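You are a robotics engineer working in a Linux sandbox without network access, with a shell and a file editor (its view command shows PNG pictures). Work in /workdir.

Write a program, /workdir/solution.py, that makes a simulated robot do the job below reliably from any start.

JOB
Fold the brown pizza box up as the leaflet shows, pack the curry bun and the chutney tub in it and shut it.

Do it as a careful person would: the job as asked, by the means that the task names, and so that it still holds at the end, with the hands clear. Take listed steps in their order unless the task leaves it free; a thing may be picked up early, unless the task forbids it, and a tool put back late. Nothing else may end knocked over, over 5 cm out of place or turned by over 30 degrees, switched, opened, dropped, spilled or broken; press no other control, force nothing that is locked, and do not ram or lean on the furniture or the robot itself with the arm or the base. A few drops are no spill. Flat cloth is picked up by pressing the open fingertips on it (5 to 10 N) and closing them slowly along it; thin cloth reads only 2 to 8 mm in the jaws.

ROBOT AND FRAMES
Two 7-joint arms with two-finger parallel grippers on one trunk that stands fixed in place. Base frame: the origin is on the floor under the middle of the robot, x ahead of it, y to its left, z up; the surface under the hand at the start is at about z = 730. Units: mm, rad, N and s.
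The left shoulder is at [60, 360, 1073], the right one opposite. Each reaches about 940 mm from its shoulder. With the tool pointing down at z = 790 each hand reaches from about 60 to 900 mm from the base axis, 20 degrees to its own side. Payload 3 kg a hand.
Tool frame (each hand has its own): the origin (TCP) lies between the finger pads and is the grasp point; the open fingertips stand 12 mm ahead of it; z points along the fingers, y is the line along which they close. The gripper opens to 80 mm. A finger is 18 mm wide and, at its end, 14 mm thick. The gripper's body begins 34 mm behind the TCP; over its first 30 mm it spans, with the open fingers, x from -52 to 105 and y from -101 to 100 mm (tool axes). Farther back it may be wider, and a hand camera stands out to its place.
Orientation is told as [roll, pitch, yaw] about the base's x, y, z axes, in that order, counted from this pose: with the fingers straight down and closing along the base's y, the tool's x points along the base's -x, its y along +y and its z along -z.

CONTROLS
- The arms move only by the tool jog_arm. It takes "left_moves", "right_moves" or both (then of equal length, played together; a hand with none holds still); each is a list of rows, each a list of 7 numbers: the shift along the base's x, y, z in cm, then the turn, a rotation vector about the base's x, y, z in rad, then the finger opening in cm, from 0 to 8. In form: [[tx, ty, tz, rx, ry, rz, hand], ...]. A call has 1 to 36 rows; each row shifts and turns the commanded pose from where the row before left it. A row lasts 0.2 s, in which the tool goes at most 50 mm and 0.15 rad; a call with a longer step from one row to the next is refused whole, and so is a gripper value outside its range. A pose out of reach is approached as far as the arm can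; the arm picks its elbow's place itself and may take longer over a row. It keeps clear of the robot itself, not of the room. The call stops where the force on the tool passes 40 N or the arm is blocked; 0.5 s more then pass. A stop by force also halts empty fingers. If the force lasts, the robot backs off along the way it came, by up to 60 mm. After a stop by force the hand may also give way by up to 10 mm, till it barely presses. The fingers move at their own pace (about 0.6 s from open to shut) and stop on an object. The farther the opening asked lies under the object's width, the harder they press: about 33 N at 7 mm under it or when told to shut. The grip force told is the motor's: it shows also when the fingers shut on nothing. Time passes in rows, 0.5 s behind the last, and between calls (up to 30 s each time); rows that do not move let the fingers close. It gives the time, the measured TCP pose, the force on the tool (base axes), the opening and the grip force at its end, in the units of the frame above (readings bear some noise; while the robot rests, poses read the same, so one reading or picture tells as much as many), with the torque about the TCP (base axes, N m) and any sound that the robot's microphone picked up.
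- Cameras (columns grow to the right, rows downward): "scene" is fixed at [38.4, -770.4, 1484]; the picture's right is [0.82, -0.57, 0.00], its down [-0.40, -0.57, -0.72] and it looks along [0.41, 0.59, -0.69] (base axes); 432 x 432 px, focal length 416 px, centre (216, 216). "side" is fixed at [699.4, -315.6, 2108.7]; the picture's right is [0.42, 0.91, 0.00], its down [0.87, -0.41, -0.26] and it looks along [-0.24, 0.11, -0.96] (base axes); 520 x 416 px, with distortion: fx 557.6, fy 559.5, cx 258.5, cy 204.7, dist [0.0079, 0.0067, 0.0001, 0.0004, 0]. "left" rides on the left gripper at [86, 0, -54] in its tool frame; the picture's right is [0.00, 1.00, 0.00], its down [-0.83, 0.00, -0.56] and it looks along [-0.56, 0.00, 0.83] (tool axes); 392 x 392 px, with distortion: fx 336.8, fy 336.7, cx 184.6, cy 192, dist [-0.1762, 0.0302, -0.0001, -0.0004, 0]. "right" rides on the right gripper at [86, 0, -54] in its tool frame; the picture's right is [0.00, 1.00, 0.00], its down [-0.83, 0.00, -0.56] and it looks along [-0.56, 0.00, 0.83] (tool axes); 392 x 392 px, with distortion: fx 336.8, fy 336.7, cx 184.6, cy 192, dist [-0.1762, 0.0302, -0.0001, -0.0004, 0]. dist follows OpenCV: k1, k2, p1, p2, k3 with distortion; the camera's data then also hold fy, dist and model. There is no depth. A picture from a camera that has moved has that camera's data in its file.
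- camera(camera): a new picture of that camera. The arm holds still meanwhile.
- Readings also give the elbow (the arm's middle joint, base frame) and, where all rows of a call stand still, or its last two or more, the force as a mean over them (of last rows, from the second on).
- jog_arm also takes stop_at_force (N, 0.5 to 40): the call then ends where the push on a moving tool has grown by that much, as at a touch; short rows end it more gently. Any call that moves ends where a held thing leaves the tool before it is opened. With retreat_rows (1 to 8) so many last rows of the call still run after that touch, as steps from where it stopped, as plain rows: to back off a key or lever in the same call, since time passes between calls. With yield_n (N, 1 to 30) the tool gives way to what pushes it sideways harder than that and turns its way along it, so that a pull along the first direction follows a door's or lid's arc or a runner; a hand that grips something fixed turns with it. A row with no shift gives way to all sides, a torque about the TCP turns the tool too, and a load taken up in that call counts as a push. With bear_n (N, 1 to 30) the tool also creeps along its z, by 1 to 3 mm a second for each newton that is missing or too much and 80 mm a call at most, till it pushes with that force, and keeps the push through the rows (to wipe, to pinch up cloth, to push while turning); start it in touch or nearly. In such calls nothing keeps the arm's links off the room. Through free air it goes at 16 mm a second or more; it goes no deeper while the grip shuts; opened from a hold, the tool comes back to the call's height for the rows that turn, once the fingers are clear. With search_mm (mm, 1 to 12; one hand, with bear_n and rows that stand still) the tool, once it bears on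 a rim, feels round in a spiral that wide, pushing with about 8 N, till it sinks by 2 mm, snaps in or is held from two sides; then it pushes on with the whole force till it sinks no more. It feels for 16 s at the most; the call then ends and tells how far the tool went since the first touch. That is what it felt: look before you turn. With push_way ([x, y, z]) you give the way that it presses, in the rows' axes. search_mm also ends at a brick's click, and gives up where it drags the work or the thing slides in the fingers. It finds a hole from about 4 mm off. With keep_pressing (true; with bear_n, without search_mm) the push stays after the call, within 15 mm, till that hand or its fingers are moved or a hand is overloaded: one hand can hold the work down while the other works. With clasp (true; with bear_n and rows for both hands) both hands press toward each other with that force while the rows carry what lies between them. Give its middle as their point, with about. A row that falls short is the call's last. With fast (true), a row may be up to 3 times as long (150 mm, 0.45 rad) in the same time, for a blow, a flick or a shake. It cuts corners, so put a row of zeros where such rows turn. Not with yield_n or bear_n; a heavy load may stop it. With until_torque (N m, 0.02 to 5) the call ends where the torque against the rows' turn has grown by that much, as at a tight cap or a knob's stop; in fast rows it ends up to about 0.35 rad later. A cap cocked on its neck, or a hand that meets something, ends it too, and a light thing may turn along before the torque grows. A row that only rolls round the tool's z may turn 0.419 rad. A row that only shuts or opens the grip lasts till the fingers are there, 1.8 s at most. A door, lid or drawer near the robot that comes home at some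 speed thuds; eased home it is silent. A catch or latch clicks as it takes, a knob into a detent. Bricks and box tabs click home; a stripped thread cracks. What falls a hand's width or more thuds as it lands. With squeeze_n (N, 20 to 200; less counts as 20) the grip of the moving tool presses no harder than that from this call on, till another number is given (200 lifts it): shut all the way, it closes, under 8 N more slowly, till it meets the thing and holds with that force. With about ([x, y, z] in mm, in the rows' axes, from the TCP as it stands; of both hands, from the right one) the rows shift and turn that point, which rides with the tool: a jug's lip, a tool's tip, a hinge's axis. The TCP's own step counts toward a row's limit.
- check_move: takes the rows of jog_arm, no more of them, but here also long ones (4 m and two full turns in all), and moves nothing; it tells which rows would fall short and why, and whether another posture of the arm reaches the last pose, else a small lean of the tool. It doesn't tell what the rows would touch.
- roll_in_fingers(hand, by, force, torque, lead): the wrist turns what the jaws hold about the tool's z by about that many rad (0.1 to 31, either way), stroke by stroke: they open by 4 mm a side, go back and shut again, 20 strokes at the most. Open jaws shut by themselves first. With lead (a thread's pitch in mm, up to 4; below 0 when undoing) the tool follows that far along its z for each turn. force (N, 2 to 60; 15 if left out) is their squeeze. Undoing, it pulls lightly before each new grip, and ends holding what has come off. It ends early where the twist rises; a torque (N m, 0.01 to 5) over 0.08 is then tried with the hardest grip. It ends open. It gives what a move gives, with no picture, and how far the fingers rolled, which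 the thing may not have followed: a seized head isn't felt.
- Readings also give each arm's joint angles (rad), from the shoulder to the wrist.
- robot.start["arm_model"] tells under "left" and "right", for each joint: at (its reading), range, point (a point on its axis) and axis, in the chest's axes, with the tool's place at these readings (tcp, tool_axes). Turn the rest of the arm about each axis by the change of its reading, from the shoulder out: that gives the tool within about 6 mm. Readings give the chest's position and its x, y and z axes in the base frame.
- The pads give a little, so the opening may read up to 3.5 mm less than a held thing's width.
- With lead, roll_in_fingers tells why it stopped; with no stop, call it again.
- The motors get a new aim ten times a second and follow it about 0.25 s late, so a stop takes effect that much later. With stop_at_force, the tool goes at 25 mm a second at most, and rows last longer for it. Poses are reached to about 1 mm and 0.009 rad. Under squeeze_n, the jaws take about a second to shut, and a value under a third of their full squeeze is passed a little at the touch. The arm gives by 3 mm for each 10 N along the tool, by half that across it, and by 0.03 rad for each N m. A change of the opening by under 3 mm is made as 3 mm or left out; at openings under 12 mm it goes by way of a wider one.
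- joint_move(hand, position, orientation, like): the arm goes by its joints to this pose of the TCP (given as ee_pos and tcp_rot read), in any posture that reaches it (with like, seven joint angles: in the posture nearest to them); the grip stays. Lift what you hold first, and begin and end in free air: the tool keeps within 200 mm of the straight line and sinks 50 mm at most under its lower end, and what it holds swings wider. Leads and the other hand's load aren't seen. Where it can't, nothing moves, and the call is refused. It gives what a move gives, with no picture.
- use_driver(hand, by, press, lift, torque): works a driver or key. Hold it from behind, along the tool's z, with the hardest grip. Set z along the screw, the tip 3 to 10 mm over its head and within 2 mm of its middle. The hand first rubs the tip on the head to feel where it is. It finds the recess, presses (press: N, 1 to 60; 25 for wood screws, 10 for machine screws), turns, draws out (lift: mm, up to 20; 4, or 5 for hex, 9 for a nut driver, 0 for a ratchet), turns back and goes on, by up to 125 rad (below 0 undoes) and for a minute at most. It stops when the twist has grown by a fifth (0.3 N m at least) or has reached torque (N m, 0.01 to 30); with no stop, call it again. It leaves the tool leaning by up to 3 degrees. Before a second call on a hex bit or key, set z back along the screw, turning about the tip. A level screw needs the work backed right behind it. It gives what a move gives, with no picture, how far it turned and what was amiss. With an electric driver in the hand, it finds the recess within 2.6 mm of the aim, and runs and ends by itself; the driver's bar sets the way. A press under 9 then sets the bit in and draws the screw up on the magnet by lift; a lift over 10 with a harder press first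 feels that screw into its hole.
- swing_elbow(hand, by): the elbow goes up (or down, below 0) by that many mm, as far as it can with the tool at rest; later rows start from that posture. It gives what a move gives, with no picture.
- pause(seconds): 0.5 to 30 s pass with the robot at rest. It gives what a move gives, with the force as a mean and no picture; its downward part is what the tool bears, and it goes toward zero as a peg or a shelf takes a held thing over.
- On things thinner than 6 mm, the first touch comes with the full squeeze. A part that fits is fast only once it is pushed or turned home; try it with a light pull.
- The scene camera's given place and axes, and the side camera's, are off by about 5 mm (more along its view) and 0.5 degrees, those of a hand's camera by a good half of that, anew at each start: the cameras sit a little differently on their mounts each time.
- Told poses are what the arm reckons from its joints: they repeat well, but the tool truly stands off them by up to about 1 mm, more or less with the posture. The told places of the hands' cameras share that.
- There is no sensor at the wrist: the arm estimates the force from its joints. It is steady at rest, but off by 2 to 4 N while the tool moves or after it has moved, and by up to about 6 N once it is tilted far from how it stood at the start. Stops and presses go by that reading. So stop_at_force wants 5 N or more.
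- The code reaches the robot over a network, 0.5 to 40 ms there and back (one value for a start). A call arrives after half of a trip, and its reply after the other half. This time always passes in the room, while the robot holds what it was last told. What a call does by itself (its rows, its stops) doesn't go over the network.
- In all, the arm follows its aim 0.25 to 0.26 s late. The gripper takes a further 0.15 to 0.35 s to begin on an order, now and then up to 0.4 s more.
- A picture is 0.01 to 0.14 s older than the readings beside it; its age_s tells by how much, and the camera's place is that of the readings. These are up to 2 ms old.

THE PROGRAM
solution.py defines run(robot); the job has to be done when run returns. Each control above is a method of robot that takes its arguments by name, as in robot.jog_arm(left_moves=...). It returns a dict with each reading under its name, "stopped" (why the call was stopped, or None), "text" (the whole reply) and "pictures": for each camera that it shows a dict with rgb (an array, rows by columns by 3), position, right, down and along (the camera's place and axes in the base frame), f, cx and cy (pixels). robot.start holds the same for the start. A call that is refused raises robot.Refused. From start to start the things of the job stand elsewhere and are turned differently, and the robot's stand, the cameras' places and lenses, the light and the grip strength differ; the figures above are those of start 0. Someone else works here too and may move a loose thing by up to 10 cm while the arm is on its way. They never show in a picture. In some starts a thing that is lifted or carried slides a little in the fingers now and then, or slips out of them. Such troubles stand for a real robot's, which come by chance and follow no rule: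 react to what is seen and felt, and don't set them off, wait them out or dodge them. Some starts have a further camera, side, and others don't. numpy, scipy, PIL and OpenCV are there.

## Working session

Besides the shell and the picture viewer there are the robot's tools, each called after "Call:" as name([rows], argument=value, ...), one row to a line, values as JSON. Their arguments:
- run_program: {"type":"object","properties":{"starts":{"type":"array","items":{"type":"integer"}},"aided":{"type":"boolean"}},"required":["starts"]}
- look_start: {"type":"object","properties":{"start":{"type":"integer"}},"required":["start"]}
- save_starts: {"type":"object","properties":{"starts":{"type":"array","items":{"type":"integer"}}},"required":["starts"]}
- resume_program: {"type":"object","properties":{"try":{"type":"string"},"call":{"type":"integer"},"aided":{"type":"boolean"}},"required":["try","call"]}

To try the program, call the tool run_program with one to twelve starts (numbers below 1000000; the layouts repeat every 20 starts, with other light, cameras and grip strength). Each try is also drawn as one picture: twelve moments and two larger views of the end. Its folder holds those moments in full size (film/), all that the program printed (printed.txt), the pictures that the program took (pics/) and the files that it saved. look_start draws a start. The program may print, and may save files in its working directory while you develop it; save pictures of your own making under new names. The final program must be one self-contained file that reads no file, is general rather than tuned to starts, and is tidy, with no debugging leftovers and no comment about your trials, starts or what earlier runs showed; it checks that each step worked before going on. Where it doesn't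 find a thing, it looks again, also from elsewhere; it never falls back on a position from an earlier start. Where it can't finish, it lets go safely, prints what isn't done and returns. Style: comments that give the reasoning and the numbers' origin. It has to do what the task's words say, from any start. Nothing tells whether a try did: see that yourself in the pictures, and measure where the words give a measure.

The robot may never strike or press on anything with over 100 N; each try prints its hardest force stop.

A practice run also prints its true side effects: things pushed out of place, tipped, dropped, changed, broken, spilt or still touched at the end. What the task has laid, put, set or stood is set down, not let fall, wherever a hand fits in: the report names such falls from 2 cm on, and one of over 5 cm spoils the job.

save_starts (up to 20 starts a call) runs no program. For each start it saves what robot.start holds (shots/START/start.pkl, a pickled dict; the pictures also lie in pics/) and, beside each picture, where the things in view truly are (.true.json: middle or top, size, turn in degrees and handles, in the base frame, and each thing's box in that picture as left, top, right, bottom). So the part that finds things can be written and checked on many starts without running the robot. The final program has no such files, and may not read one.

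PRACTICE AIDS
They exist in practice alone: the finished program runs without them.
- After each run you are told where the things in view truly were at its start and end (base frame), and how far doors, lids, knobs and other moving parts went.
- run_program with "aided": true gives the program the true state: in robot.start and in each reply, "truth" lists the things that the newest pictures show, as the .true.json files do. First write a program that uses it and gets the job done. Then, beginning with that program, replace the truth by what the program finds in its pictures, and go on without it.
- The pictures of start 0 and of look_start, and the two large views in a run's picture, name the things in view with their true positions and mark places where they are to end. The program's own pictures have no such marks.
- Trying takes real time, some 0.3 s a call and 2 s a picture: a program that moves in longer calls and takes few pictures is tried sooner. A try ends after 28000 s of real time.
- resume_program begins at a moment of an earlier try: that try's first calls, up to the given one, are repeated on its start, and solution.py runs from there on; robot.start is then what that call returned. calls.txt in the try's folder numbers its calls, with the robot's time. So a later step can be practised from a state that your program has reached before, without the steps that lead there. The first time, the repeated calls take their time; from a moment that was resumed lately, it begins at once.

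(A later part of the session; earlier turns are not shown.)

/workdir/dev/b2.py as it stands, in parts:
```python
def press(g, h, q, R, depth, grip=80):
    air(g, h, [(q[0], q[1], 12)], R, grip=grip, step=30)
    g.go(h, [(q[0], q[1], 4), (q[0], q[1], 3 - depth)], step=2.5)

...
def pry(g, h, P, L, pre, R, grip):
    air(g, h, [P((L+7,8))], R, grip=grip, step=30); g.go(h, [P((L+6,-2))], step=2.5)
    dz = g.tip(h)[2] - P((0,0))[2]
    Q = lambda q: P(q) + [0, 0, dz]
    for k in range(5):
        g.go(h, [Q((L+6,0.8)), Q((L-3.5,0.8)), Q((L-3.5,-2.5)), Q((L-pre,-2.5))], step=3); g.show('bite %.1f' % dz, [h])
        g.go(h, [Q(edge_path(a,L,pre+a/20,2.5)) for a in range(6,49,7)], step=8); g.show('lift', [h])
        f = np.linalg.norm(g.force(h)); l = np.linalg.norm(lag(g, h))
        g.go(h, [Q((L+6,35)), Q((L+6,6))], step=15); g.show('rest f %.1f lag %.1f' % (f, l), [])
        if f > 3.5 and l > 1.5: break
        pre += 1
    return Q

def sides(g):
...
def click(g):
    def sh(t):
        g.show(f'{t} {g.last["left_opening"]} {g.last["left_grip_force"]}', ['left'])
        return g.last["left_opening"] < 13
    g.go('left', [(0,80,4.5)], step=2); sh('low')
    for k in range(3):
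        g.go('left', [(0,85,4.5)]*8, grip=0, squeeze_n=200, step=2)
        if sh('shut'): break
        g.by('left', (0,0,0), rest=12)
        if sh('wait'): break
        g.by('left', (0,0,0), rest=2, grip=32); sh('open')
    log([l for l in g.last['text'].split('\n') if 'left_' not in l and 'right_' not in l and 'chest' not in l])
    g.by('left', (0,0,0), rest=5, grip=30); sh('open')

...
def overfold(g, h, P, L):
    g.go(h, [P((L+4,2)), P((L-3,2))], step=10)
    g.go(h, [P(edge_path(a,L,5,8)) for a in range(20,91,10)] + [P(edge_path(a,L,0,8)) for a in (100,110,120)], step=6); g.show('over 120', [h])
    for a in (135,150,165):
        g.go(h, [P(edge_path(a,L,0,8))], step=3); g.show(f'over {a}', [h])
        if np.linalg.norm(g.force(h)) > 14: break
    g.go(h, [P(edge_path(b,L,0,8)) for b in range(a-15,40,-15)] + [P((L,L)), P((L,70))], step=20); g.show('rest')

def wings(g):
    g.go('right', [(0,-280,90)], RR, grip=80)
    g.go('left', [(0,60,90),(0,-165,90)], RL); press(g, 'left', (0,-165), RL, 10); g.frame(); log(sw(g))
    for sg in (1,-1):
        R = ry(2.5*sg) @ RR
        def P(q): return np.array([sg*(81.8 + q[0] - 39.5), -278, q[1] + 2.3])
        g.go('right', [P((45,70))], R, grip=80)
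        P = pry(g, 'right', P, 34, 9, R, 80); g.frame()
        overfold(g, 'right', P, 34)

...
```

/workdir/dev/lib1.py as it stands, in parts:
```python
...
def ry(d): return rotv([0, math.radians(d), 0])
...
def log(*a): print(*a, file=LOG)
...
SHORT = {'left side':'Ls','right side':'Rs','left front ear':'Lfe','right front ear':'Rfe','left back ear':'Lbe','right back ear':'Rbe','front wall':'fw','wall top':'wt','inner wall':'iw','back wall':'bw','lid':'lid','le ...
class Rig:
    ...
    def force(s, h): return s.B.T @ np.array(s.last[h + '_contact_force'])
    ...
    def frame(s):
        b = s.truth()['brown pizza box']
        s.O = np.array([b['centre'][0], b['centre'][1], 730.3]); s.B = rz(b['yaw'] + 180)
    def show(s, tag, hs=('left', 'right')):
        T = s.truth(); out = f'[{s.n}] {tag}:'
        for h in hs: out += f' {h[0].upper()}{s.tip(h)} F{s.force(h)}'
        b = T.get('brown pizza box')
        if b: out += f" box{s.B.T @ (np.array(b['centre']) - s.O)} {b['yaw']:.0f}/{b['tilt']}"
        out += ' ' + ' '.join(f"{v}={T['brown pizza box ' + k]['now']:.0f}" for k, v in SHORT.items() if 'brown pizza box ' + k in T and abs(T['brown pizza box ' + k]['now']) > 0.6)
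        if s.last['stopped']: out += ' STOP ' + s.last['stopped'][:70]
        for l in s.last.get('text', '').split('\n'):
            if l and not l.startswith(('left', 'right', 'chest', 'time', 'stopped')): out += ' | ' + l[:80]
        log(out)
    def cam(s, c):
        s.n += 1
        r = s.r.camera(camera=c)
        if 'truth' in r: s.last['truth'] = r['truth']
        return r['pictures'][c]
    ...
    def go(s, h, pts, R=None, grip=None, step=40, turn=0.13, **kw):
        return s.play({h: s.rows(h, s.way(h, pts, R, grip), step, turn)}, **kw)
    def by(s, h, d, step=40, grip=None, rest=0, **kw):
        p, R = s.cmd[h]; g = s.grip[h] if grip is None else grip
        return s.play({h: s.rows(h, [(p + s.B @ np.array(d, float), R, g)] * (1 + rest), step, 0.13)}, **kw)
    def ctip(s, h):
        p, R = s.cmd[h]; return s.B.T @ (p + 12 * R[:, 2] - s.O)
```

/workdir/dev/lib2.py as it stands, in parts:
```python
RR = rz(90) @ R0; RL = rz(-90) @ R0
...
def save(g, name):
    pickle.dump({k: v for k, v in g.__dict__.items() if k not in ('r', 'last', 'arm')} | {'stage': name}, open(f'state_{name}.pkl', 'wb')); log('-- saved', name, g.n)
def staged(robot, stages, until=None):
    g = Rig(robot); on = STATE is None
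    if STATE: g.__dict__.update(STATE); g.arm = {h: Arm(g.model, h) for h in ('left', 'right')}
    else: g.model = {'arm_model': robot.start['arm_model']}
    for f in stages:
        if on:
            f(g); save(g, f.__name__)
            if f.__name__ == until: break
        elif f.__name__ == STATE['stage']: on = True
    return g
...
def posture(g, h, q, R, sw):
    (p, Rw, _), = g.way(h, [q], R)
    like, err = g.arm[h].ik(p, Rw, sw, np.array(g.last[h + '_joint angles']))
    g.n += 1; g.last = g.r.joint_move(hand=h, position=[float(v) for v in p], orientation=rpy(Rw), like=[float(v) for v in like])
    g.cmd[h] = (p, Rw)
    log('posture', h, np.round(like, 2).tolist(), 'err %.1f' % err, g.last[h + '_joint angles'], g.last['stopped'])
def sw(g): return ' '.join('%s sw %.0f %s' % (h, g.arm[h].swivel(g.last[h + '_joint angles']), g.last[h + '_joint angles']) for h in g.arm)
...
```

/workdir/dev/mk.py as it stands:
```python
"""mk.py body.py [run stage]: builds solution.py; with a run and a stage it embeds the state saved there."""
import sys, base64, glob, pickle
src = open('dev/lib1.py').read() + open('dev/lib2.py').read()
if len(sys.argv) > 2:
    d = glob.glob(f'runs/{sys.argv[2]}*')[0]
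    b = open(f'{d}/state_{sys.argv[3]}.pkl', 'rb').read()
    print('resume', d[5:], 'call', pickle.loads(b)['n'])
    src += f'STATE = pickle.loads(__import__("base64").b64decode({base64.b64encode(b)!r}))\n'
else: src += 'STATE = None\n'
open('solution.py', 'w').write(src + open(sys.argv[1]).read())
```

```bash
cd /workdir; ./lg 's/Ls=8[89] Rs=8[89] Lfe=(89|90) Rfe=(89|90)//; s/fw=(89|90)//'
```

```text
/workdir/runs/031_start4
   resync left [ 0.8 -1.4  0. ]
[95] seat 46: L[ 0.4 88.4 47.2] F[-1.4  0.4  3.4] box[0.  0.  1.7] 177/0 Ls=88 Rs=88 Rfe=90 Lbe=76 Rbe=75  wt=78 iw=101
[96] seat 43: L[ 0.4 87.9 46.7] F[-2.4  2.3  9.1] Ls=89 Rs=89 Rfe=90 Lbe=76 Rbe=75  wt=81 iw=98 | heard: click, click
[97] seat 40: L[ 0.4 87.5 46.6] F[-4.3  1.9 15.4] Ls=89 Rs=89 Rfe=91 Lbe=76 Rbe=75 fw=91 wt=81 iw=98
[98] seated: L[-0.1 88.9 60.2] F[ 0.1  0.1 -1.1] R[-86.1 -61.9  68.1] F[-0.5  0.3  0. ] box[0.  0.  1.7] 177/0 Ls=89 Rs=89 Rfe=90 Lbe=76 Rbe=75  wt=81 iw=98
-- saved seat 98
[103] slid: L[  0.7 167.5  24.6] F[-0.4 -0.3 -1.2] box[ 0.9 79.2  1.7] 177/0 Ls=89 Rs=89 Rfe=90 Lbe=76 Rbe=75  wt=81 iw=99
[105] free: L[-0.7 88.7 84.2] F[-1.   0.  -0.3] R[  -1.5 -279.   149.5] F[-0.5 -0.3 -0.3] Ls=89 Rs=89 Rfe=90 Lbe=76 Rbe=75  wt=81 iw=98
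-- saved slide 105
posture left [-0.4, 0.66, 1.19, 2.18, -0.84, 0.88, -0.3] err 0.0 [-0.37, 0.627, 1.159, 2.185, -0.794, 0.857, -0.325] None
posture right [1.87, -0.96, -1.63, 2.44, -1.18, 1.09, -0.47] err 0.0 [1.878, -0.916, -1.634, 2.438, -1.152, 1.056, -0.476] None
[112] ear: R[ 55.2 -55.9  19.9] F[-0.1 -1.2 -1.1] Ls=89 Rs=89 Rfe=90 Lbe=158 Rbe=75  wt=81 iw=98
[113] ear 60: R[ 60.2 -50.1  20.1] F[-0.4 -1.   0.4] Ls=89 Rs=89 Rfe=90 Lbe=166 Rbe=75  wt=81 iw=98
[114] ear 64: R[ 64.6 -50.2  19.7] F[-0.6 -0.8 -0.2] Ls=89 Rs=89 Rfe=90 Lbe=172 Rbe=75  wt=81 iw=98
[115] ear 67: R[ 66.8 -49.9  20.4] F[-3.6 -0.4 -0.6] box[ 1.1 -0.9  0.7] 178/0 Ls=88 Rs=89 Rfe=90 Lbe=172 Rbe=75  wt=81 iw=98
[116] ear 70: R[ 68.5 -49.4  20.6] F[-6.6 -0.8  1.9] box[ 2.  -0.9  0.7] 178/0 Ls=88 Rs=89 Rfe=90 Lbe=172 Rbe=75  wt=81 iw=98
[117] ear 73: R[ 71.4 -49.3  20.9] F[-6.9  0.9  2.8] box[ 4.  -0.8  0.7] 179/0 Ls=88 Rs=89 Rfe=90 Lbe=172 Rbe=75  wt=81 iw=98
[118] ear rest: L[ 1.8 58.6  2.9] F[2.5 1.5 9.6] R[  55.7 -112.3   70.5] F[-0.4 -0.2 -1.2] box[ 4.  -0.8  0.7] 179/0 Ls=88 Rs=89 Rfe=90 Lbe=99 Rbe=75  wt=81 iw=98
-- saved earmax 118
left sw 45 [0.531, 1.29, 0.801, 1.178, -0.93, 1.026, -0.209] right sw 49 [1.393, -0.859, -1.731, 2.679, -1.337, 0.876, -0.733]
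[126] bite -0.7: R[  71.9 -281.3    1.8] F[13.2 -3.9  4.2] box[ 1.  -1.   0.7] 178/0 Ls=88 Rs=89 Lbe=99 Rbe=75  wt=81 iw=98
[127] lift: R[  58.  -279.6   21.8] F[-0.2 -0.2 -0.7] box[ 2.  -2.   1.7] 177/0 Ls=88 Rs=89 Lbe=99 Rbe=75  wt=81 iw=98
[128] rest f 0.8 lag 1.8: box[ 2.  -2.   0.7] 177/0 Ls=88 Rs=89 Lbe=99 Rbe=75  wt=81 iw=98
[129] bite -0.7: R[  69.9 -279.8    1.5] F[10.7 -0.5  4.2] box[ 2.  -2.   0.7] 177/0 Ls=88 Rs=89 Lbe=99 Rbe=75  wt=81 iw=98
[130] lift: R[  57.2 -279.9   22.3] F[ 0.2 -0.5 -0.7] box[ 4.  -1.9  1.7] 176/0 Ls=88 Rs=89 Lbe=99 Rbe=75  wt=81 iw=98
[131] rest f 0.9 lag 2.0: box[ 4.  -1.9  0.7] 176/0 Ls=88 Rs=89 Lbe=99 Rbe=75  wt=81 iw=98
[132] bite -0.7: R[  68.  -279.9    1.7] F[ 6.7 -1.4  4. ] box[ 4.  -1.9  1.7] 176/0 Ls=88 Rs=89 Lbe=99 Rbe=75  wt=81 iw=98
[133] lift: R[  56.4 -280.3   21.3] F[0.8 0.2 0.2] box[ 6.  -1.9  1.7] 176/0 Ls=88 Rs=89 Lbe=99 Rbe=75  wt=81 iw=98
[134] rest f 0.8 lag 2.5: box[ 5.  -1.9  1.7] 176/0 Ls=88 Rs=89 Lbe=99 Rbe=75  wt=81 iw=98
[135] bite -0.7: R[  66.9 -280.4    1.7] F[ 5.4 -0.7  4.8] box[ 5.  -1.9  1.7] 176/0 Ls=88 Rs=89 Lbe=99 Rbe=75  wt=81 iw=98
[136] lift: R[  55.9 -280.7   21.6] F[ 0.4 -0.8 -0.7] box[ 7.  -1.9  1.7] 175/0 Ls=88 Rs=88 Lbe=99 Rbe=75  wt=81 iw=98
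[137] rest f 1.1 lag 2.8: box[ 7.  -1.9  1.7] 175/0 Ls=88 Rs=88 Lbe=99 Rbe=75  wt=81 iw=98
[138] bite -0.7: R[  65.5 -280.7    1.6] F[9.2 0.2 2.4] box[ 7.  -1.9  1.7] 175/0 Ls=88 Rs=88 Lbe=99 Rbe=75  wt=81 iw=98
[139] lift: R[  54.7 -281.2   21.7] F[ 0.2 -0.2 -0.2] box[ 8.1 -2.9  1.7] 175/0 Ls=88 Rs=88 Lbe=99 Rbe=75  wt=81 iw=98
[140] rest f 0.3 lag 3.4: box[ 7.  -1.9  0.7] 175/0 Ls=88 Rs=88 Lbe=99 Rbe=75  wt=81 iw=98
[142] over 120: R[  30.  -281.3   27.1] F[ 0.2 -0.2 -0.5] box[0.  0.  0.7] 175/0 Ls=88 Rs=88 Lbe=99 Rbe=75  wt=81 iw=98
[143] over 135: R[  24.  -281.6   22.7] F[ 1.3  0.9 -0.1] box[0.  0.  0.7] 175/0 Ls=88 Rs=88 Lbe=99 Rbe=75  wt=81 iw=98
[144] over 150: R[  19.8 -280.9   18.2] F[ 0.1  0.1 -0.1] box[0.  0.  0.7] 175/0 Ls=88 Rs=88 Lbe=99 Rbe=75  wt=81 iw=98
[145] over 165: R[  16.9 -281.5   12.1] F[ 0.3 -0.4  0.8] box[0.  0.  1.7] 175/0 Ls=88 Rs=88 Lbe=99 Rbe=75  wt=81 iw=98
[146] rest: L[  -5.7 -164.9    2.6] F[-5.3 -1.7 17. ] R[  75.7 -281.7   72.5] F[ 0.2  0.  -0.7] box[0.  0.  0.7] 175/0 Ls=88 Rs=88 Lbe=99 Rbe=75  wt=81 iw=98
!! short right row 5 (row 5: the arm would meet the robot's body; short by 11.0 mm and 0.0 rad)
!! stop stopped in row 5 (right hand): the arm was blocked (arm near the robot's body); the comman
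!! stop stopped in row 1 (right hand): the arm was blocked (arm near the robot's body); the comman
[150] bite -0.8: R[ -67.1 -276.9    1.2] F[-2.4  0.7  2.4] box[ 2.1 -0.8  1.7] 177/0 Ls=88 Rs=88 Lbe=99 Rbe=75  wt=81 iw=98 | stops so far: 2
[151] lift: R[ -57.4 -276.5   23.5] F[-0.7 -0.9 -1.1] box[ 2.2 -1.8  0.7] 177/0 Ls=88 Rs=88 Lbe=99 Rbe=75  wt=81 iw=98 | stops so far: 2
[152] rest f 1.6 lag 2.3: box[ 2.2 -1.8  0.7] 177/0 Ls=88 Rs=88 Lbe=99 Rbe=75  wt=81 iw=98 | stops so far: 2
[153] bite -0.8: R[ -65.9 -276.4    1.5] F[-7.5 -1.2  2.3] box[ 3.2 -1.7  1.7] 178/0 Ls=88 Rs=88 Rfe=90 Lbe=99 Rbe=75 wt=81 iw=98 | stops so far: 2
[154] lift: R[ -56.4 -277.2   23.1] F[ 0.4  0.4 -1. ] box[ 3.2 -1.7  0.7] 178/0 Ls=88 Rs=88 Rfe=90 Lbe=99 Rbe=75 wt=81 iw=98 | stops so far: 2
[155] rest f 1.1 lag 2.0: box[ 3.2 -1.7  0.7] 178/0 Ls=88 Rs=88 Rfe=90 Lbe=99 Rbe=75 wt=81 iw=98 | stops so far: 2
[156] bite -0.8: R[ -66.1 -276.8    1.3] F[-8.2 -1.8  4.5] box[ 4.2 -1.6  1.7] 178/0 Ls=88 Rs=88 Rfe=90 Lbe=99 Rbe=75 wt=81 iw=98 | stops so far: 2
[157] lift: R[ -55.3 -276.6   23.4] F[-0.4  0.3 -1. ] box[ 4.2 -1.6  1.7] 178/0 Ls=88 Rs=88 Rfe=90 Lbe=99 Rbe=75 wt=81 iw=98 | stops so far: 2
[158] rest f 1.1 lag 2.9: box[ 5.2 -2.6  0.7] 178/0 Ls=88 Rs=88 Rfe=90 Lbe=99 Rbe=75 wt=81 iw=98 | stops so far: 2
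[159] bite -0.8: R[ -66.  -276.4    1.3] F[-10.2  -2.8   4.3] box[ 6.2 -1.5  1.7] 179/0 Ls=88 Rs=88 Rfe=90 Lbe=99 Rbe=75 wt=81 iw=98 | stops so far: 2
[160] lift: R[ -54.5 -276.4   23.1] F[-0.5 -0.5 -1.4] box[ 6.2 -1.5  0.7] 179/0 Ls=88 Rs=88 Rfe=90 Lbe=99 Rbe=75 wt=81 iw=98 | stops so far: 2
[161] rest f 1.6 lag 3.0: box[ 6.2 -2.5  1.7] 179/0 Ls=88 Rs=88 Rfe=90 Lbe=99 Rbe=75 wt=81 iw=98 | stops so far: 2
[162] bite -0.8: R[ -61.5 -276.7    1.5] F[-1.5 -0.9  4.1] box[ 7.2 -2.4  1.7] 179/0 Ls=88 Rs=88 Rfe=90 Lbe=99 Rbe=75 wt=81 iw=98 | stops so far: 2
[163] lift: R[ -53.2 -276.4   23.2] F[-0.2 -0.7 -1.4] box[ 7.2 -2.4  0.7] 179/0 Ls=88 Rs=88 Rfe=90 Lbe=99 Rbe=75 wt=81 iw=98 | stops so far: 2
[164] rest f 1.6 lag 3.6: box[ 7.3 -3.4  1.7] 179/0 Ls=88 Rs=88 Rfe=90 Lbe=99 Rbe=75 wt=81 iw=98 | stops so far: 2
[166] over 120: R[ -27.9 -276.9   28.5] F[-0.5 -0.3 -0.8] box[0.  0.  0.7] 179/0 Ls=88 Rs=88 Rfe=90 Lbe=99 Rbe=75 wt=81 iw=98 | stops so far: 2
[167] over 135: R[ -22.5 -276.3   24.8] F[-1.4  0.3 -1.3] box[0.  0.  0.7] 179/0 Ls=88 Rs=88 Rfe=90 Lbe=99 Rbe=75 wt=81 iw=98 | stops so far: 2
[168] over 150: R[ -18.2 -277.4   19.5] F[-0.4  0.9 -0.3] box[0.  0.  0.7] 179/0 Ls=88 Rs=88 Rfe=90 Lbe=99 Rbe=75 wt=81 iw=98 | stops so far: 2
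[169] over 165: R[ -15.2 -276.6   13.2] F[-0.2 -0.6 -0.2] box[1.  0.  0.7] 179/0 Ls=88 Rs=88 Rfe=90 Lbe=99 Rbe=75 wt=81 iw=98 | stops so far: 2
[170] rest: L[ -24.1 -160.2    3.1] F[-1.   0.6  0.2] R[ -74.1 -276.5   73.6] F[-0.4 -1.8  0.1] box[ 1.  -1.   1.7] 179/0 Ls=88 Rs=88 Rfe=90 Lbe=99 Rbe=75 wt=81 iw=98 | stops so far: 2
-- saved wings 170
   resync right [2.1 1.4 2. ]
[174] bite -0.1: R[   0.6 -345.8    0.1] F[-0.9 -9.2  9. ] box[1.9 5.  1.7] 179/0 Ls=88 Rs=88 Rfe=90 Lbe=99 Rbe=75 wt=81 iw=98 | stops so far: 2
!! stop stopped in row 2 (right hand): the force on the tool passed its limit at 40 N (the reading
[175] lift: R[   0.3 -344.6    0.2] F[ 1.6 -1.3  2.1] box[1.9 8.  1.7] 179/0 Ls=88 Rs=88 Rfe=90 Lbe=99 Rbe=75 wt=81 iw=98 STOP stopped in row 2 (right hand): the force on the tool passed its limit  | stops so far: 3, the hardest at 40 N
[176] rest f 2.9 lag 0.0: box[1.9 8.  0.7] 179/0 Ls=88 Rs=88 Rfe=90 Lbe=99 Rbe=75 wt=81 iw=98 | stops so far: 3, the hardest at 40 N
!! stop stopped in row 11 (right hand): the force on the tool passed its limit at 40 N (the readin
[177] bite -0.1: R[  -1.2 -343.     0.2] F[-1.1 -2.2  4.7] box[1.8 9.  0.7] 179/0 Ls=88 Rs=88 Rfe=90 Lbe=99 Rbe=75 wt=81 iw=98 STOP stopped in row 11 (right hand): the force on the tool passed its limit | stops so far: 4, the hardest at 40 N
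[178] lift: R[   0.6 -334.3   21.1] F[ 0.2 -0.9 -1. ] box[1.8 9.  0.7] 179/0 Ls=88 Rs=88 Rfe=90 Lbe=99 Rbe=75  wt=81 iw=98 | stops so far: 4, the hardest at 40 N
[179] rest f 1.4 lag 2.0: box[1.8 9.  1.7] 179/0 Ls=88 Rs=88 Rfe=90 Lbe=99 Rbe=75  wt=81 iw=98 | stops so far: 4, the hardest at 40 N
!! stop stopped in row 9 (right hand): the force on the tool passed its limit at 40 N (the reading
[180] bite -0.1: R[  -0.1 -348.9    0.1] F[-0.7 -0.4  1. ] box[1.8 9.  1.7] 179/0 Ls=88 Rs=88 Rfe=90 Lbe=99 Rbe=75  wt=81 iw=98 STOP stopped in row 9 (right hand): the force on the tool passed its limit  | stops so far: 5, the hardest at 40 N
[181] lift: R[  -0.2 -332.1   20.1] F[ 0.2 -1.4 -0.3] box[ 1.8 12.   1.7] 179/0 Ls=88 Rs=88 Rfe=90 Lbe=99 Rbe=75  wt=81 iw=98 | stops so far: 5, the hardest at 40 N
[182] rest f 1.4 lag 0.6: box[ 2.8 12.1  1.7] 179/0 Ls=88 Rs=88 Rfe=90 Lbe=99 Rbe=75  wt=81 iw=98 | stops so far: 5, the hardest at 40 N
!! stop stopped in row 11 (right hand): the force on the tool passed its limit at 40 N (the readin
[183] bite -0.1: R[   0.1 -346.4    0.3] F[-0.4 -0.2 -0.2] box[ 2.8 12.1  0.7] 179/0 Ls=88 Rs=88 Rfe=90 Lbe=99 Rbe=75  wt=81 iw=98 STOP stopped in row 11 (right hand): the force on the tool passed its limit | stops so far: 6, the hardest at 40 N
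[184] lift: R[   0.1 -331.3   20.1] F[-0.3 -0.8 -0.1] box[ 2.8 13.1  1.7] 179/0 Ls=88 Rs=88 Rfe=90 Lbe=99 Rbe=75  wt=81 iw=98 | stops so far: 6, the hardest at 40 N
[185] rest f 0.9 lag 0.3: box[ 2.8 13.1  0.7] 179/0 Ls=88 Rs=88 Rfe=90 Lbe=99 Rbe=75  wt=81 iw=98 | stops so far: 6, the hardest at 40 N
!! stop stopped in row 12 (right hand): the force on the tool passed its limit at 40 N (the readin
[186] bite -0.1: R[  -0.1 -345.4    0. ] F[ 0.7 -0.6 -0.5] box[ 2.8 13.1  1.7] 179/0 Ls=88 Rs=88 Rfe=90 Lbe=99 Rbe=75  wt=81 iw=98 STOP stopped in row 12 (right hand): the force on the tool passed its limit | stops so far: 7, the hardest at 40 N
[187] lift: R[   0.1 -330.5   20.3] F[ 0.1 -0.7 -0.6] box[ 2.8 13.1  1.7] 179/0 Ls=88 Rs=88 Rfe=90 Lbe=99 Rbe=75  wt=81 iw=98 | stops so far: 7, the hardest at 40 N
[188] rest f 0.9 lag 0.3: box[ 2.8 13.1  1.7] 179/0 Ls=88 Rs=88 Rfe=90 Lbe=99 Rbe=75  wt=81 iw=98 | stops so far: 7, the hardest at 40 N
[190] over 120: R[  -0.1 -305.1   24.9] F[ 0.4 -0.3 -1.4] box[-0.1  5.   0.7] 179/0 Ls=88 Rs=88 Rfe=90 Lbe=99 Rbe=75  wt=81 iw=98 | stops so far: 7, the hardest at 40 N
[191] over 135: R[   0.  -299.6   21.6] F[ 0.5 -0.6  0.1] box[-0.1  5.   1.7] 179/0 Ls=88 Rs=88 Rfe=90 Lbe=99 Rbe=75  wt=81 iw=98 | stops so far: 7, the hardest at 40 N
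[192] over 150: R[  -0.5 -294.6   16.4] F[-0.8 -0.8  0.5] box[-0.1  5.   1.7] 179/0 Ls=88 Rs=88 Rfe=90 Lbe=99 Rbe=75  wt=81 iw=98 | stops so far: 7, the hardest at 40 N
[193] over 165: R[  -0.5 -292.1   10. ] F[-0.4 -0.8  0.2] box[-0.1  5.   0.7] 179/0 Ls=88 Rs=88 Rfe=90 Lbe=99 Rbe=75  wt=81 iw=98 | stops so far: 7, the hardest at 40 N
[194] rest: L[ -27.1 -173.4    3.1] F[-0.2  0.4 -1.2] R[  -0.3 -351.7   70.2] F[ 0.1 -1.1 -1.3] box[-0.1  5.   0.7] 179/0 Ls=88 Rs=88 Rfe=90 Lbe=99 Rbe=75  wt=81 iw=98 | stops so far: 7, the hardest at 40 N
-- saved flap 196
```

```bash
cd /workdir; cat > dev/p1.py <<'E'
def run(robot):
    g = Rig(robot); g.O = np.array([0, 0, 730.3])
    def first(h, d, n):
        r = robot.check_move(**{h + '_moves': [[d[0], d[1], d[2], 0, 0, 0, 8]] * n})
        import re
        m = re.search(r'row (\d+)', r['text'])
        return (int(m.group(1)), r['text']) if m else (None, r['text'])
    posture(g, 'left', (450,350,250), RL, 20)
    shown = 0
    for s in (0, 30, 55, 80):
        for y in (-200, -300, -380, -460):
            try: posture(g, 'right', (520, y, 90), RR, s)
            except Exception as e: log('no', s, y); continue
            n, t = first('right', (-1, 0, 0), 30)
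            log('R sw', s, 'y', y, 'xmin', n and 520 - 10 * n, t[:300] if shown < 1 else t.split('(')[-1][:40]); shown += 1
    posture(g, 'right', (450,-620,250), RR, 20)
    for s in (10, 35):
        for x in (350, 450, 550):
            posture(g, 'left', (x, -100, 90), RL, s)
            n, t = first('left', (0, -1, -0.2), 36)
            log('L sw', s, 'x', x, 'ymin', n and -100 - 10 * n, t.split('(')[-1][:60])
E
python3 dev/mk.py dev/p1.py; cat tmp/tab.py; python3 tmp/tab.py
```

```text
import json,glob,pickle,numpy as np
names=set()
for i in range(20):
    T={}
    for f in glob.glob(f'shots/{i}/pics/*.true.json'):
        for t in json.load(open(f))['things']:
            T[t['name']]=t
    names|=set(T)
    s=pickle.load(open(f'shots/{i}/start.pkl','rb'))
    def g(n):
        t=T.get(n)
        if not t: return None
        return [int(v) for v in t['centre']],t.get('yaw'),[int(v) for v in t.get('size',[])]
    print(i,'box',g('brown pizza box'),'leaf',g('pizza box leaflet'))
    print('    bun',g('curry bun'),'tub',g('chutney tub'),'board',g('serving board'))
    print('    ',list(s['pictures']),s['left_ee_pos'],s['right_ee_pos'],s['chest position'], np.round(s['pictures']['scene']['position']))
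print(names)
0 box ([393, -231, 731], -177.0, [173, 183, 3]) leaf ([713, -348, 863], -89.0, [420, 193, 265])
    bun ([467, 179, 757], 24.0, [52, 101, 30]) tub ([511, 78, 756], 24.0, [47, 47, 29]) board ([483, 142, 736], 24.0, [120, 220, 12])
     ['scene', 'right', 'left', 'side'] [625.0, 209.3, 967.1] [503.7, -314.4, 1022.7] [0.1, 0.2, 1073.2] [  38. -770. 1484.]
1 box ([466, -11, 731], 147.0, [173, 183, 3]) leaf ([742, -170, 863], -90.0, [420, 193, 265])
    bun ([594, 300, 757], -68.0, [52, 101, 30]) tub ([492, 258, 756], -68.0, [47, 47, 29]) board ([557, 285, 736], -68.0, [120, 220, 12])
     ['scene', 'right', 'left', 'side'] [451.9, 383.3, 1071.4] [537.8, -37.2, 1047.9] [0.2, -0.1, 1073.0] [ 185. -627. 1431.]
2 box ([469, -206, 731], -170.0, [173, 183, 3]) leaf ([776, -152, 863], -94.0, [420, 193, 265])
    bun ([438, 183, 757], 120.0, [52, 101, 30]) tub ([532, 239, 756], 120.0, [47, 47, 29]) board ([472, 203, 736], 120.0, [120, 220, 12])
     ['scene', 'right', 'left', 'side'] [585.8, 226.8, 981.1] [559.6, -358.7, 969.5] [0.1, 0.1, 1072.9] [ 953. -590. 1532.]
3 box ([376, -83, 731], 171.0, [173, 183, 3]) leaf ([676, -199, 863], -96.0, [420, 193, 265])
    bun ([407, 176, 757], 140.0, [52, 101, 30]) tub ([478, 260, 757], 140.0, [47, 47, 29]) board ([433, 206, 736], 140.0, [120, 220, 12])
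     ['scene', 'right', 'left', 'side'] [433.6, 281.6, 1049.5] [623.1, -222.1, 1045.1] [-0.1, 0.1, 1073.0] [ -59. -658. 1342.]
4 box ([441, -192, 731], 177.0, [173, 183, 3]) leaf ([787, -308, 863], -98.0, [420, 193, 265])
    bun ([603, 105, 757], 141.0, [52, 101, 30]) tub ([672, 191, 756], 141.0, [47, 47, 29]) board ([628, 136, 736], 141.0, [120, 220, 12])
     ['scene', 'right', 'left', 'side'] [575.3, 189.7, 999.9] [571.1, -356.5, 1063.4] [-0.0, -0.0, 1073.0] [ 221. -770. 1511.]
5 box ([444, -151, 732], 162.0, [173, 183, 3]) leaf ([707, -298, 863], -89.0, [420, 193, 265])
    bun ([394, 92, 757], 144.0, [52, 101, 30]) tub ([459, 181, 757], 144.0, [47, 47, 29]) board ([418, 125, 736], 144.0, [120, 220, 12])
     ['scene', 'right', 'left', 'side'] [526.1, 155.1, 1038.5] [508.0, -248.3, 1037.1] [0.0, -0.0, 1072.9] [  86. -790. 1382.]
6 box ([565, -227, 731], 141.0, [173, 183, 3]) leaf None
    bun ([608, 188, 757], 1.0, [52, 101, 30]) tub ([610, 78, 756], 1.0, [47, 47, 29]) board ([609, 148, 736], 1.0, [120, 220, 12])
     ['scene', 'right', 'left', 'side'] [552.9, 159.7, 1024.9] [517.4, -337.9, 977.1] [0.1, 0.2, 1072.8] [ 893.  483. 1404.]
7 box ([524, -155, 731], 179.0, [173, 183, 3]) leaf ([757, -209, 863], -92.0, [420, 193, 265])
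    bun ([511, 248, 757], 77.0, [52, 101, 30]) tub ([618, 224, 756], 77.0, [47, 47, 29]) board ([550, 239, 736], 77.0, [120, 220, 12])
     ['scene', 'right', 'left', 'side'] [575.6, 265.1, 1057.1] [529.6, -218.9, 1025.9] [0.1, 0.0, 1073.1] [ 205. -662. 1561.]
8 box ([419, -156, 731], 172.0, [173, 183, 3]) leaf ([738, -152, 863], -84.0, [420, 193, 265])
    bun ([442, 110, 757], 104.0, [52, 101, 30]) tub ([549, 136, 756], 104.0, [47, 47, 29]) board ([481, 120, 736], 104.0, [120, 220, 12])
     ['scene', 'right', 'left', 'side'] [614.7, 244.4, 1020.4] [495.7, -228.2, 969.6] [0.1, 0.1, 1073.2] [-183.  354. 1356.]
9 box ([463, -157, 731], 177.0, [173, 183, 3]) leaf ([732, -244, 863], -98.0, [420, 193, 265])
    bun ([523, 164, 757], -74.0, [52, 101, 30]) tub ([418, 134, 756], -74.0, [47, 47, 29]) board ([485, 153, 736], -74.0, [120, 220, 12])
     ['scene', 'right', 'left', 'side'] [587.4, 240.8, 990.9] [622.5, -297.3, 1027.0] [0.0, -0.1, 1073.1] [  61. -673. 1494.]
10 box ([353, -227, 731], -177.0, [173, 183, 3]) leaf ([675, -271, 863], -92.0, [420, 193, 265])
    bun ([443, 68, 757], -122.0, [52, 101, 30]) tub ([349, 126, 756], -122.0, [47, 47, 29]) board ([409, 89, 736], -122.0, [120, 220, 12])
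     ['scene', 'right', 'left', 'side'] [522.6, 123.6, 1010.4] [485.9, -390.3, 1020.6] [-0.1, -0.1, 1073.0] [-153.  315. 1416.]
11 box ([431, -168, 731], -168.0, [173, 183, 3]) leaf ([684, -182, 863], -84.0, [420, 193, 265])
    bun ([510, 194, 757], -77.0, [52, 101, 30]) tub ([403, 170, 756], -77.0, [47, 47, 29]) board ([471, 185, 736], -77.0, [120, 220, 12])
     ['scene', 'right', 'left', 'side'] [552.5, 213.0, 999.6] [559.8, -263.4, 1069.0] [-0.0, 0.2, 1072.9] [ -74.  315. 1539.]
12 box ([425, -134, 731], 177.0, [173, 183, 3]) leaf ([728, -242, 863], -90.0, [420, 193, 265])
    bun ([390, 137, 757], 112.0, [52, 101, 30]) tub ([492, 179, 756], 112.0, [47, 47, 29]) board ([427, 152, 736], 112.0, [120, 220, 12])
     ['scene', 'right', 'left', 'side'] [554.7, 192.7, 1067.4] [586.2, -329.7, 970.8] [0.1, -0.2, 1073.2] [  -5. -741. 1356.]
13 box ([510, -41, 731], 143.0, [173, 183, 3]) leaf ([807, -156, 863], -87.0, [420, 193, 265])
    bun ([637, 252, 757], -70.0, [52, 101, 30]) tub ([533, 215, 756], -70.0, [47, 47, 29]) board ([599, 238, 736], -70.0, [120, 220, 12])
     ['scene', 'right', 'left', 'side'] [504.8, 343.3, 1022.2] [568.3, -100.5, 1020.9] [0.2, -0.0, 1073.1] [ 211. -570. 1510.]
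14 box ([469, -190, 732], -165.0, [173, 183, 3]) leaf ([748, -197, 863], -91.0, [420, 193, 265])
    bun ([456, 122, 757], 44.0, [52, 101, 30]) tub ([532, 42, 757], 44.0, [47, 47, 29]) board None
     ['scene', 'right', 'left', 'side'] [607.8, 188.4, 1018.6] [501.2, -251.3, 969.1] [-0.0, -0.0, 1073.0] [ 962. -374. 1604.]
15 box ([417, -200, 731], -174.0, [173, 183, 3]) leaf ([673, -322, 863], -95.0, [420, 193, 265])
    bun ([332, 136, 757], 101.0, [52, 101, 30]) tub ([440, 156, 756], 101.0, [47, 47, 29]) board ([372, 144, 736], 101.0, [120, 220, 12])
     ['scene', 'right', 'left', 'side'] [650.4, 188.2, 1023.5] [617.5, -259.1, 1027.7] [0.0, 0.1, 1073.0] [ 411. -775. 1616.]
16 box ([411, -132, 732], 170.0, [173, 183, 3]) leaf ([719, -248, 863], -93.0, [420, 193, 265])
    bun ([513, 169, 757], -58.0, [52, 101, 30]) tub ([420, 110, 757], -58.0, [47, 47, 29]) board ([479, 147, 736], -58.0, [120, 220, 12])
     ['scene', 'right', 'left', 'side'] [542.5, 169.3, 981.1] [478.9, -186.5, 1071.1] [0.1, 0.3, 1073.0] [  20. -690. 1411.]
17 box ([453, -222, 731], -169.0, [173, 183, 3]) leaf ([752, -274, 863], -82.0, [420, 193, 265])
    bun ([526, 108, 757], 145.0, [52, 101, 30]) tub ([590, 198, 756], 145.0, [47, 47, 29]) board ([549, 141, 736], 145.0, [120, 220, 12])
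     ['scene', 'right', 'left', 'side'] [571.3, 114.5, 998.2] [573.8, -347.8, 1041.1] [0.0, -0.2, 1072.9] [ 169. -751. 1556.]
18 box ([423, 32, 732], -178.0, [173, 183, 3]) leaf ([665, -155, 863], -92.0, [420, 193, 265])
    bun ([452, 289, 757], 120.0, [52, 101, 30]) tub ([547, 345, 757], 120.0, [47, 47, 29]) board ([487, 310, 736], 120.0, [120, 220, 12])
     ['scene', 'right', 'left', 'side'] [446.5, 396.6, 979.9] [635.3, -44.2, 966.8] [-0.0, -0.0, 1073.0] [  11.  621. 1400.]
19 box ([424, -155, 731], -152.0, [173, 183, 3]) leaf ([762, -167, 863], -89.0, [420, 193, 265])
    bun ([518, 104, 757], -110.0, [52, 101, 30]) tub ([414, 142, 756], -110.0, [47, 47, 29]) board ([480, 118, 736], -110.0, [120, 220, 12])
     ['scene', 'right', 'left', 'side'] [644.8, 181.0, 1006.6] [531.0, -237.3, 1035.9] [-0.1, 0.1, 1073.0] [ 331.  626. 1330.]
{'brown pizza box inside', 'brown pizza box back wall', 'lunch jar leaflet', 'brown pizza box wall top', 'chutney tub', 'brown pizza box lid', 'brown pizza box right back ear', 'brown pizza box right front ear', 'brown pizza box right side', 'serving board', 'brown pizza box', 'brown pizza box right lid wing', 'brown pizza box left side', 'brown pizza box left front ear', 'teal t-shirt', 'brown pizza box left back ear', 'brown pizza box lid flap', 'brown pizza box front wall', 'hand mill leaflet', 'brown pizza box left lid wing', 'curry bun', 'pizza box leaflet', 'brown pizza box inner wall'}
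```

Call:
run_program(starts=[4], aided=true)

```text
start 4: the program ran to its end; ended at 39 s after 46 calls; force stops 0; side effects: none; picture: runs/032_start4/film.png
truly, at the start (base frame, mm): brown pizza box middle [441.0, -192.0, 731.0], turned 177.0 degrees; curry bun middle [603.0, 105.0, 757.0], turned 141.0 degrees; brown pizza box inside top [441.0, -194.0, 733.0], turned 177.0 degrees; chutney tub middle [672.0, 191.0, 756.0], turned 141.0 degrees; serving board middle [628.0, 136.0, 736.0], turned 141.0 degrees; pizza box leaflet middle [787.0, -308.0, 863.0], turned -98.0 degrees; brown pizza box left back ear middle [543.0, -310.0, 731.0], turned to 0.0 degrees (shut 90.0, open 0.0); brown pizza box left lid wing middle [528.0, -421.0, 731.0], turned to 0.0 degrees (shut 90.0, open 0.0); brown pizza box back wall middle [435.0, -305.0, 731.0], turned to -0.0 degrees (shut 90.0, open 0.0); brown pizza box lid middle [430.0, -413.0, 731.0], turned to 0.0 degrees (shut 90.0, open 0.0); brown pizza box left side middle [549.0, -198.0, 731.0], turned to 0.0 degrees (shut 90.0, open 0.0); brown pizza box inner wall middle [449.0, -30.0, 731.0], turned to 0.0 degrees (shut 90.0, open 0.0); brown pizza box left front ear middle [554.0, -82.0, 731.0], turned to -0.0 degrees (shut 90.0, open 0.0); brown pizza box wall top middle [448.0, -54.0, 731.0], turned to -0.0 degrees (shut 90.0, open 0.0); teal t-shirt middle [571.0, 490.0, 752.0], its own corners (two of the hem, then the upper outer ends) [[521.0, 467.0, 733.0], [576.0, 496.0, 732.0], [604.0, 428.0, 731.0], [528.0, 605.0, 731.0]], the middle of its top edge [617.0, 525.0, 732.0], 22% lying open; brown pizza box lid flap middle [424.0, -517.0, 731.0], turned to 0.0 degrees (shut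 90.0, open 0.0)
truly, at the end (base frame, mm): brown pizza box middle [441.0, -192.0, 731.0], turned 177.0 degrees; curry bun middle [603.0, 105.0, 757.0], turned 141.0 degrees; brown pizza box inside top [441.0, -194.0, 733.0], turned 177.0 degrees; chutney tub middle [672.0, 191.0, 756.0], turned 141.0 degrees; brown pizza box left front ear middle [554.0, -82.0, 731.0], turned to -0.0 degrees (shut 90.0, open 0.0); brown pizza box left side middle [549.0, -198.0, 731.0], turned to 0.0 degrees (shut 90.0, open 0.0); brown pizza box front wall middle [446.0, -79.0, 731.0], turned to -0.0 degrees (shut 90.0, open 0.0); brown pizza box wall top middle [448.0, -54.0, 731.0], turned to -0.0 degrees (shut 90.0, open 0.0); brown pizza box inner wall middle [449.0, -30.0, 731.0], turned to 0.0 degrees (shut 90.0, open 0.0); brown pizza box left back ear middle [543.0, -310.0, 731.0], turned to 0.0 degrees (shut 90.0, open 0.0); brown pizza box right front ear middle [339.0, -72.0, 731.0], turned to -0.0 degrees (shut 90.0, open 0.0); brown pizza box right side middle [333.0, -187.0, 731.0], turned to -0.0 degrees (shut 90.0, open 0.0); brown pizza box back wall middle [435.0, -305.0, 731.0], turned to -0.0 degrees (shut 90.0, open 0.0); serving board middle [628.0, 136.0, 736.0], turned 141.0 degrees; brown pizza box lid flap middle [424.0, -517.0, 731.0], turned to 0.0 degrees (shut 90.0, open 0.0); pizza box leaflet middle [787.0, -308.0, 863.0], turned -98.0 degrees
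truly, parts that move: brown pizza box left back ear turns from 90 (shut) to 0 (open) degrees: 0 at the start, 0 to 0 on the way, 0 at the end; brown pizza box left lid wing turns from 90 (shut) to 0 (open) degrees: 0 at the start, 0 to 0 on the way, 0 at the end; brown pizza box back wall turns from 90 (shut) to 0 (open) degrees: -0 at the start, -0 to -0 on the way, -0 at the end; brown pizza box lid turns from 90 (shut) to 0 (open) degrees: 0 at the start, 0 to 0 on the way, 0 at the end; brown pizza box left side turns from 90 (shut) to 0 (open) degrees: 0 at the start, 0 to 0 on the way, 0 at the end; brown pizza box inner wall turns from 90 (shut) to 0 (open) degrees: 0 at the start, 0 to 0 on the way, 0 at the end; brown pizza box left front ear turns from 90 (shut) to 0 (open) degrees: -0 at the start, -0 to -0 on the way, -0 at the end; brown pizza box wall top turns from 90 (shut) to 0 (open) degrees: -0 at the start, -0 to -0 on the way, -0 at the end
```

```bash
cd /workdir; ./lg | grep -v ^posture
```

```text
/workdir/runs/032_start4
R sw 0 y -200 xmin 250 right hand would fall short: row 27, 28, 29, 30 (row 27: joint 4 at its end (1 is at the shoulder); short by 7.0 mm and 0.0 rad; another posture of the arm reaches the last pose)
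R sw 0 y -300 xmin 300 1 is at the shoulder); short by 8.0 mm a
R sw 0 y -380 xmin 310 1 is at the shoulder); short by 5.0 mm a
R sw 0 y -460 xmin 290 1 is at the shoulder); short by 5.0 mm a
R sw 30 y -200 xmin 250 1 is at the shoulder); short by 7.0 mm a
R sw 30 y -300 xmin 300 1 is at the shoulder); short by 8.0 mm a
R sw 30 y -380 xmin 310 1 is at the shoulder); short by 5.0 mm a
R sw 30 y -460 xmin 290 1 is at the shoulder); short by 5.0 mm a
R sw 55 y -200 xmin 250 1 is at the shoulder); short by 8.0 mm a
R sw 55 y -300 xmin 300 1 is at the shoulder); short by 8.0 mm a
R sw 55 y -380 xmin 310 1 is at the shoulder); short by 5.0 mm a
R sw 55 y -460 xmin 290 1 is at the shoulder); short by 5.0 mm a
R sw 80 y -200 xmin 250 1 is at the shoulder); short by 9.0 mm a
R sw 80 y -300 xmin 300 1 is at the shoulder); short by 8.0 mm a
R sw 80 y -380 xmin 310 1 is at the shoulder); short by 5.0 mm a
R sw 80 y -460 xmin 290 1 is at the shoulder); short by 5.0 mm a
L sw 10 x 350 ymin -400 row 30: the arm is stretched; short by 10.0 mm and 0.0 rad; 
L sw 10 x 450 ymin -350 row 25: the arm is stretched; short by 9.0 mm and 0.0 rad; n
L sw 10 x 550 ymin -290 row 19: the arm is stretched; short by 12.0 mm and 0.0 rad; 
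L sw 35 x 350 ymin -390 row 29: the arm is stretched; short by 4.0 mm and 0.0 rad; n
L sw 35 x 450 ymin -350 row 25: the arm is stretched; short by 9.0 mm and 0.0 rad; n
L sw 35 x 550 ymin -290 row 19: the arm is stretched; short by 12.0 mm and 0.0 rad; 
```

```bash
cd /workdir; python3 - <<'E'
s=open('dev/lib2.py').read()
s=s.replace("""            f(g); save(g, f.__name__)
""","""            try: f(g)
            except Fail as e: log('FAIL', f.__name__, e); break
            save(g, f.__name__)
""").replace("def staged(","class Fail(Exception): pass\ndef staged(")
open('dev/lib2.py','w').write(s)
s=open('dev/lib1.py').read()
s=s.replace("'time', 'stopped')","'time', 'stop')")
s=s.replace("""        out += ' ' + ' '.join(f"{v}={T['brown pizza box ' + k]['now']:.0f}" for k, v in SHORT.items() if 'brown pizza box ' + k in T and abs(T['brown pizza box ' + k]['now']) > 0.6)
""","""        seen = s.__dict__.setdefault('seen', {})
        for k, v in SHORT.items():
            t = T.get('brown pizza box ' + k)
            if t and abs(t['now'] - seen.get(v, 0)) > 1.2: seen[v] = t['now']; out += f" {v}={t['now']:.0f}"
""")
s=s.replace("""        if b: out += f" box{s.B.T @ (np.array(b['centre']) - s.O)} {b['yaw']:.0f}/{b['tilt']}"
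""","""        if b:
            d = s.B.T @ (np.array(b['centre']) - s.O); dy = (b['yaw'] + 180 - math.degrees(math.atan2(s.B[1, 0], s.B[0, 0])) + 180) % 360 - 180
            if np.abs(d[:2]).max() > 1.5 or d[2] > 2 or abs(dy) > 0.6 or b['tilt']: out += f" box{d} {dy:.0f}/{b['tilt']}"
""")
open('dev/lib1.py','w').write(s)
s=open('dev/b2.py').read()
s=s.replace("""        pre += 1
    return Q""","""        pre += 1
    else: raise Fail('pry')
    return Q""").replace("for k in range(5):\n        g.go(h, [Q((L+6,0.8))","for k in range(3):\n        g.go(h, [Q((L+6,0.8))")
i=s.index('def wings'); j=s.index('def run')
s=s[:i]+'''def hold(g, h, q, R, want=27):
    press(g, h, q, R, 8)
    for k in range(3):
        f = g.force(h)[2]
        if f > want - 2: break
        g.by(h, (0,0,-(want - f)/3), step=2.5)
    g.show('hold %.1f' % g.ctip(h)[2], [h])

def wing(g, h, sg, v, Rh):
    R = ry(2.5*sg) @ Rh
    def P(q): return np.array([sg*(81.8 + q[0] - 39.5), v, q[1] + 2.3])
    g.go(h, [P((42,70))], R, grip=80); g.cam(h)
    P = pry(g, h, P, 34, 9, R, 80); g.frame()
    overfold(g, h, P, 34)

def wing1(g):
    g.frame()
    g.go('right', [(0,-298,90)], RR, grip=80); hold(g, 'right', (0,-298), RR)
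    g.go('left', [(0,60,90),(0,-150,90)], RL); g.frame(); log(sw(g))
    wing(g, 'left', -1, -187, RL)

def wing2(g):
    g.go('left', [(0,-165,70)], RL); hold(g, 'left', (0,-165), RL)
    g.go('right', [(0,-298,70)], RR); g.frame()
    wing(g, 'right', 1, -278, RR)

def flap(g):
    def P(q): return np.array([0, -307.5 - q[0] - 9, q[1]])
    g.go('right', [P((45,70))], RR, grip=0)
    g.by('left', (0,0,20)); hold(g, 'left', (0,-192), RL); g.frame()
    P = pry(g, 'right', P, 34.5, 9, RR, 0); g.frame()
    overfold(g, 'right', P, 34.5)
    g.cam('side'); g.cam('right')

def run(robot):
    staged(robot, [begin, sides, back_ears, front_ears, fw_lift, prop, fw_up, side2, inner, click, seat, slide, earmax, wing1, wing2, flap])
'''
open('dev/b2.py','w').write(s)
E
python3 dev/mk.py dev/b2.py 031 earmax
```

```text
resume 031_start4 call 118
```

Call:
resume_program(try="031_start4", call=118, aided=true)

```text
start 4: the program ran to its end; ended at 343 s after 67 calls; force stops 0; side effects: bun box lid is still touched; picture: runs/033_start4/film.png
truly, at the start (base frame, mm): brown pizza box middle [441.0, -192.0, 731.0], turned 177.0 degrees; curry bun middle [603.0, 105.0, 757.0], turned 141.0 degrees; brown pizza box inside top [441.0, -194.0, 733.0], turned 177.0 degrees; chutney tub middle [672.0, 191.0, 756.0], turned 141.0 degrees; serving board middle [628.0, 136.0, 736.0], turned 141.0 degrees; pizza box leaflet middle [787.0, -308.0, 863.0], turned -98.0 degrees; brown pizza box left back ear middle [543.0, -310.0, 731.0], turned to 0.0 degrees (shut 90.0, open 0.0); brown pizza box left lid wing middle [528.0, -421.0, 731.0], turned to 0.0 degrees (shut 90.0, open 0.0); brown pizza box back wall middle [435.0, -305.0, 731.0], turned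 to -0.0 degrees (shut 90.0, open 0.0); brown pizza box lid middle [430.0, -413.0, 731.0], turned to 0.0 degrees (shut 90.0, open 0.0); brown pizza box left side middle [549.0, -198.0, 731.0], turned to 0.0 degrees (shut 90.0, open 0.0); brown pizza box inner wall middle [449.0, -30.0, 731.0], turned to 0.0 degrees (shut 90.0, open 0.0); brown pizza box left front ear middle [554.0, -82.0, 731.0], turned to -0.0 degrees (shut 90.0, open 0.0); brown pizza box wall top middle [448.0, -54.0, 731.0], turned to -0.0 degrees (shut 90.0, open 0.0); teal t-shirt middle [571.0, 490.0, 752.0], its own corners (two of the hem, then the upper outer ends) [[521.0, 467.0, 733.0], [576.0, 496.0, 732.0], [604.0, 428.0, 731.0], [528.0, 605.0, 731.0]], the middle of its top edge [617.0, 525.0, 732.0], 22% lying open; brown pizza box lid flap middle [424.0, -517.0, 731.0], turned to 0.0 degrees (shut 90.0, open 0.0)
truly, at the end (base frame, mm): brown pizza box middle [470.0, -121.0, 732.0], turned 176.0 degrees; curry bun middle [603.0, 105.0, 757.0], turned 141.0 degrees; brown pizza box inside top [470.0, -122.0, 733.0], turned 176.0 degrees; chutney tub middle [672.0, 191.0, 756.0], turned 141.0 degrees; brown pizza box lid middle [454.0, -341.0, 731.0], turned to 0.1 degrees (shut 90.0, open 0.0); brown pizza box lid flap middle [446.0, -445.0, 731.0], turned to 0.2 degrees (shut 90.0, open 0.0); brown pizza box back wall middle [462.0, -234.0, 731.0], turned to -0.1 degrees (shut 90.0, open 0.0); brown pizza box right lid wing middle [369.0, -338.0, 748.0], turned to 80.3 degrees (shut 90.0, open 0.0); brown pizza box left lid wing middle [539.0, -351.0, 748.0], turned to 77.4 degrees (shut 90.0, open 0.0); brown pizza box right back ear middle [400.0, -210.0, 753.0], turned to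 75.2 degrees (shut 90.0, open 0.0); brown pizza box left back ear middle [527.0, -210.0, 754.0], turned to 99.0 degrees (shut 90.0, open 0.0); brown pizza box right side middle [384.0, -114.0, 753.0], turned to 88.5 degrees (shut 90.0, open 0.0); brown pizza box left side middle [557.0, -127.0, 753.0], turned to 88.5 degrees (shut 90.0, open 0.0); brown pizza box inner wall middle [477.0, -36.0, 754.0], turned to 97.9 degrees (shut 90.0, open 0.0); brown pizza box wall top middle [477.0, -32.0, 775.0], turned to 81.0 degrees (shut 90.0, open 0.0); pizza box leaflet middle [787.0, -308.0, 863.0], turned -98.0 degrees
truly, parts that move: brown pizza box left back ear turns from 90 (shut) to 0 (open) degrees: 0 at the start, 0 to 172 on the way, 99 at the end; brown pizza box left lid wing turns from 90 (shut) to 0 (open) degrees: 0 at the start, 0 to 147.6 on the way, 77.4 at the end; brown pizza box back wall turns from 90 (shut) to 0 (open) degrees: -0 at the start, -0.2 to -0 on the way, -0.1 at the end; brown pizza box lid turns from 90 (shut) to 0 (open) degrees: 0 at the start, 0 to 0.2 on the way, 0.1 at the end; brown pizza box left side turns from 90 (shut) to 0 (open) degrees: 0 at the start, 0 to 89.9 on the way, 88.5 at the end; brown pizza box inner wall turns from 90 (shut) to 0 (open) degrees: 0 at the start, 0 to 109 on the way, 97.9 at the end; brown pizza box left front ear turns from 90 (shut) to 0 (open) degrees: -0 at the start, -0 to -0 on the way, -0 at the end; brown pizza box wall top turns from 90 (shut) to 0 (open) degrees: -0 at the start, -0 to 96.7 on the way, 81 at the end
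```

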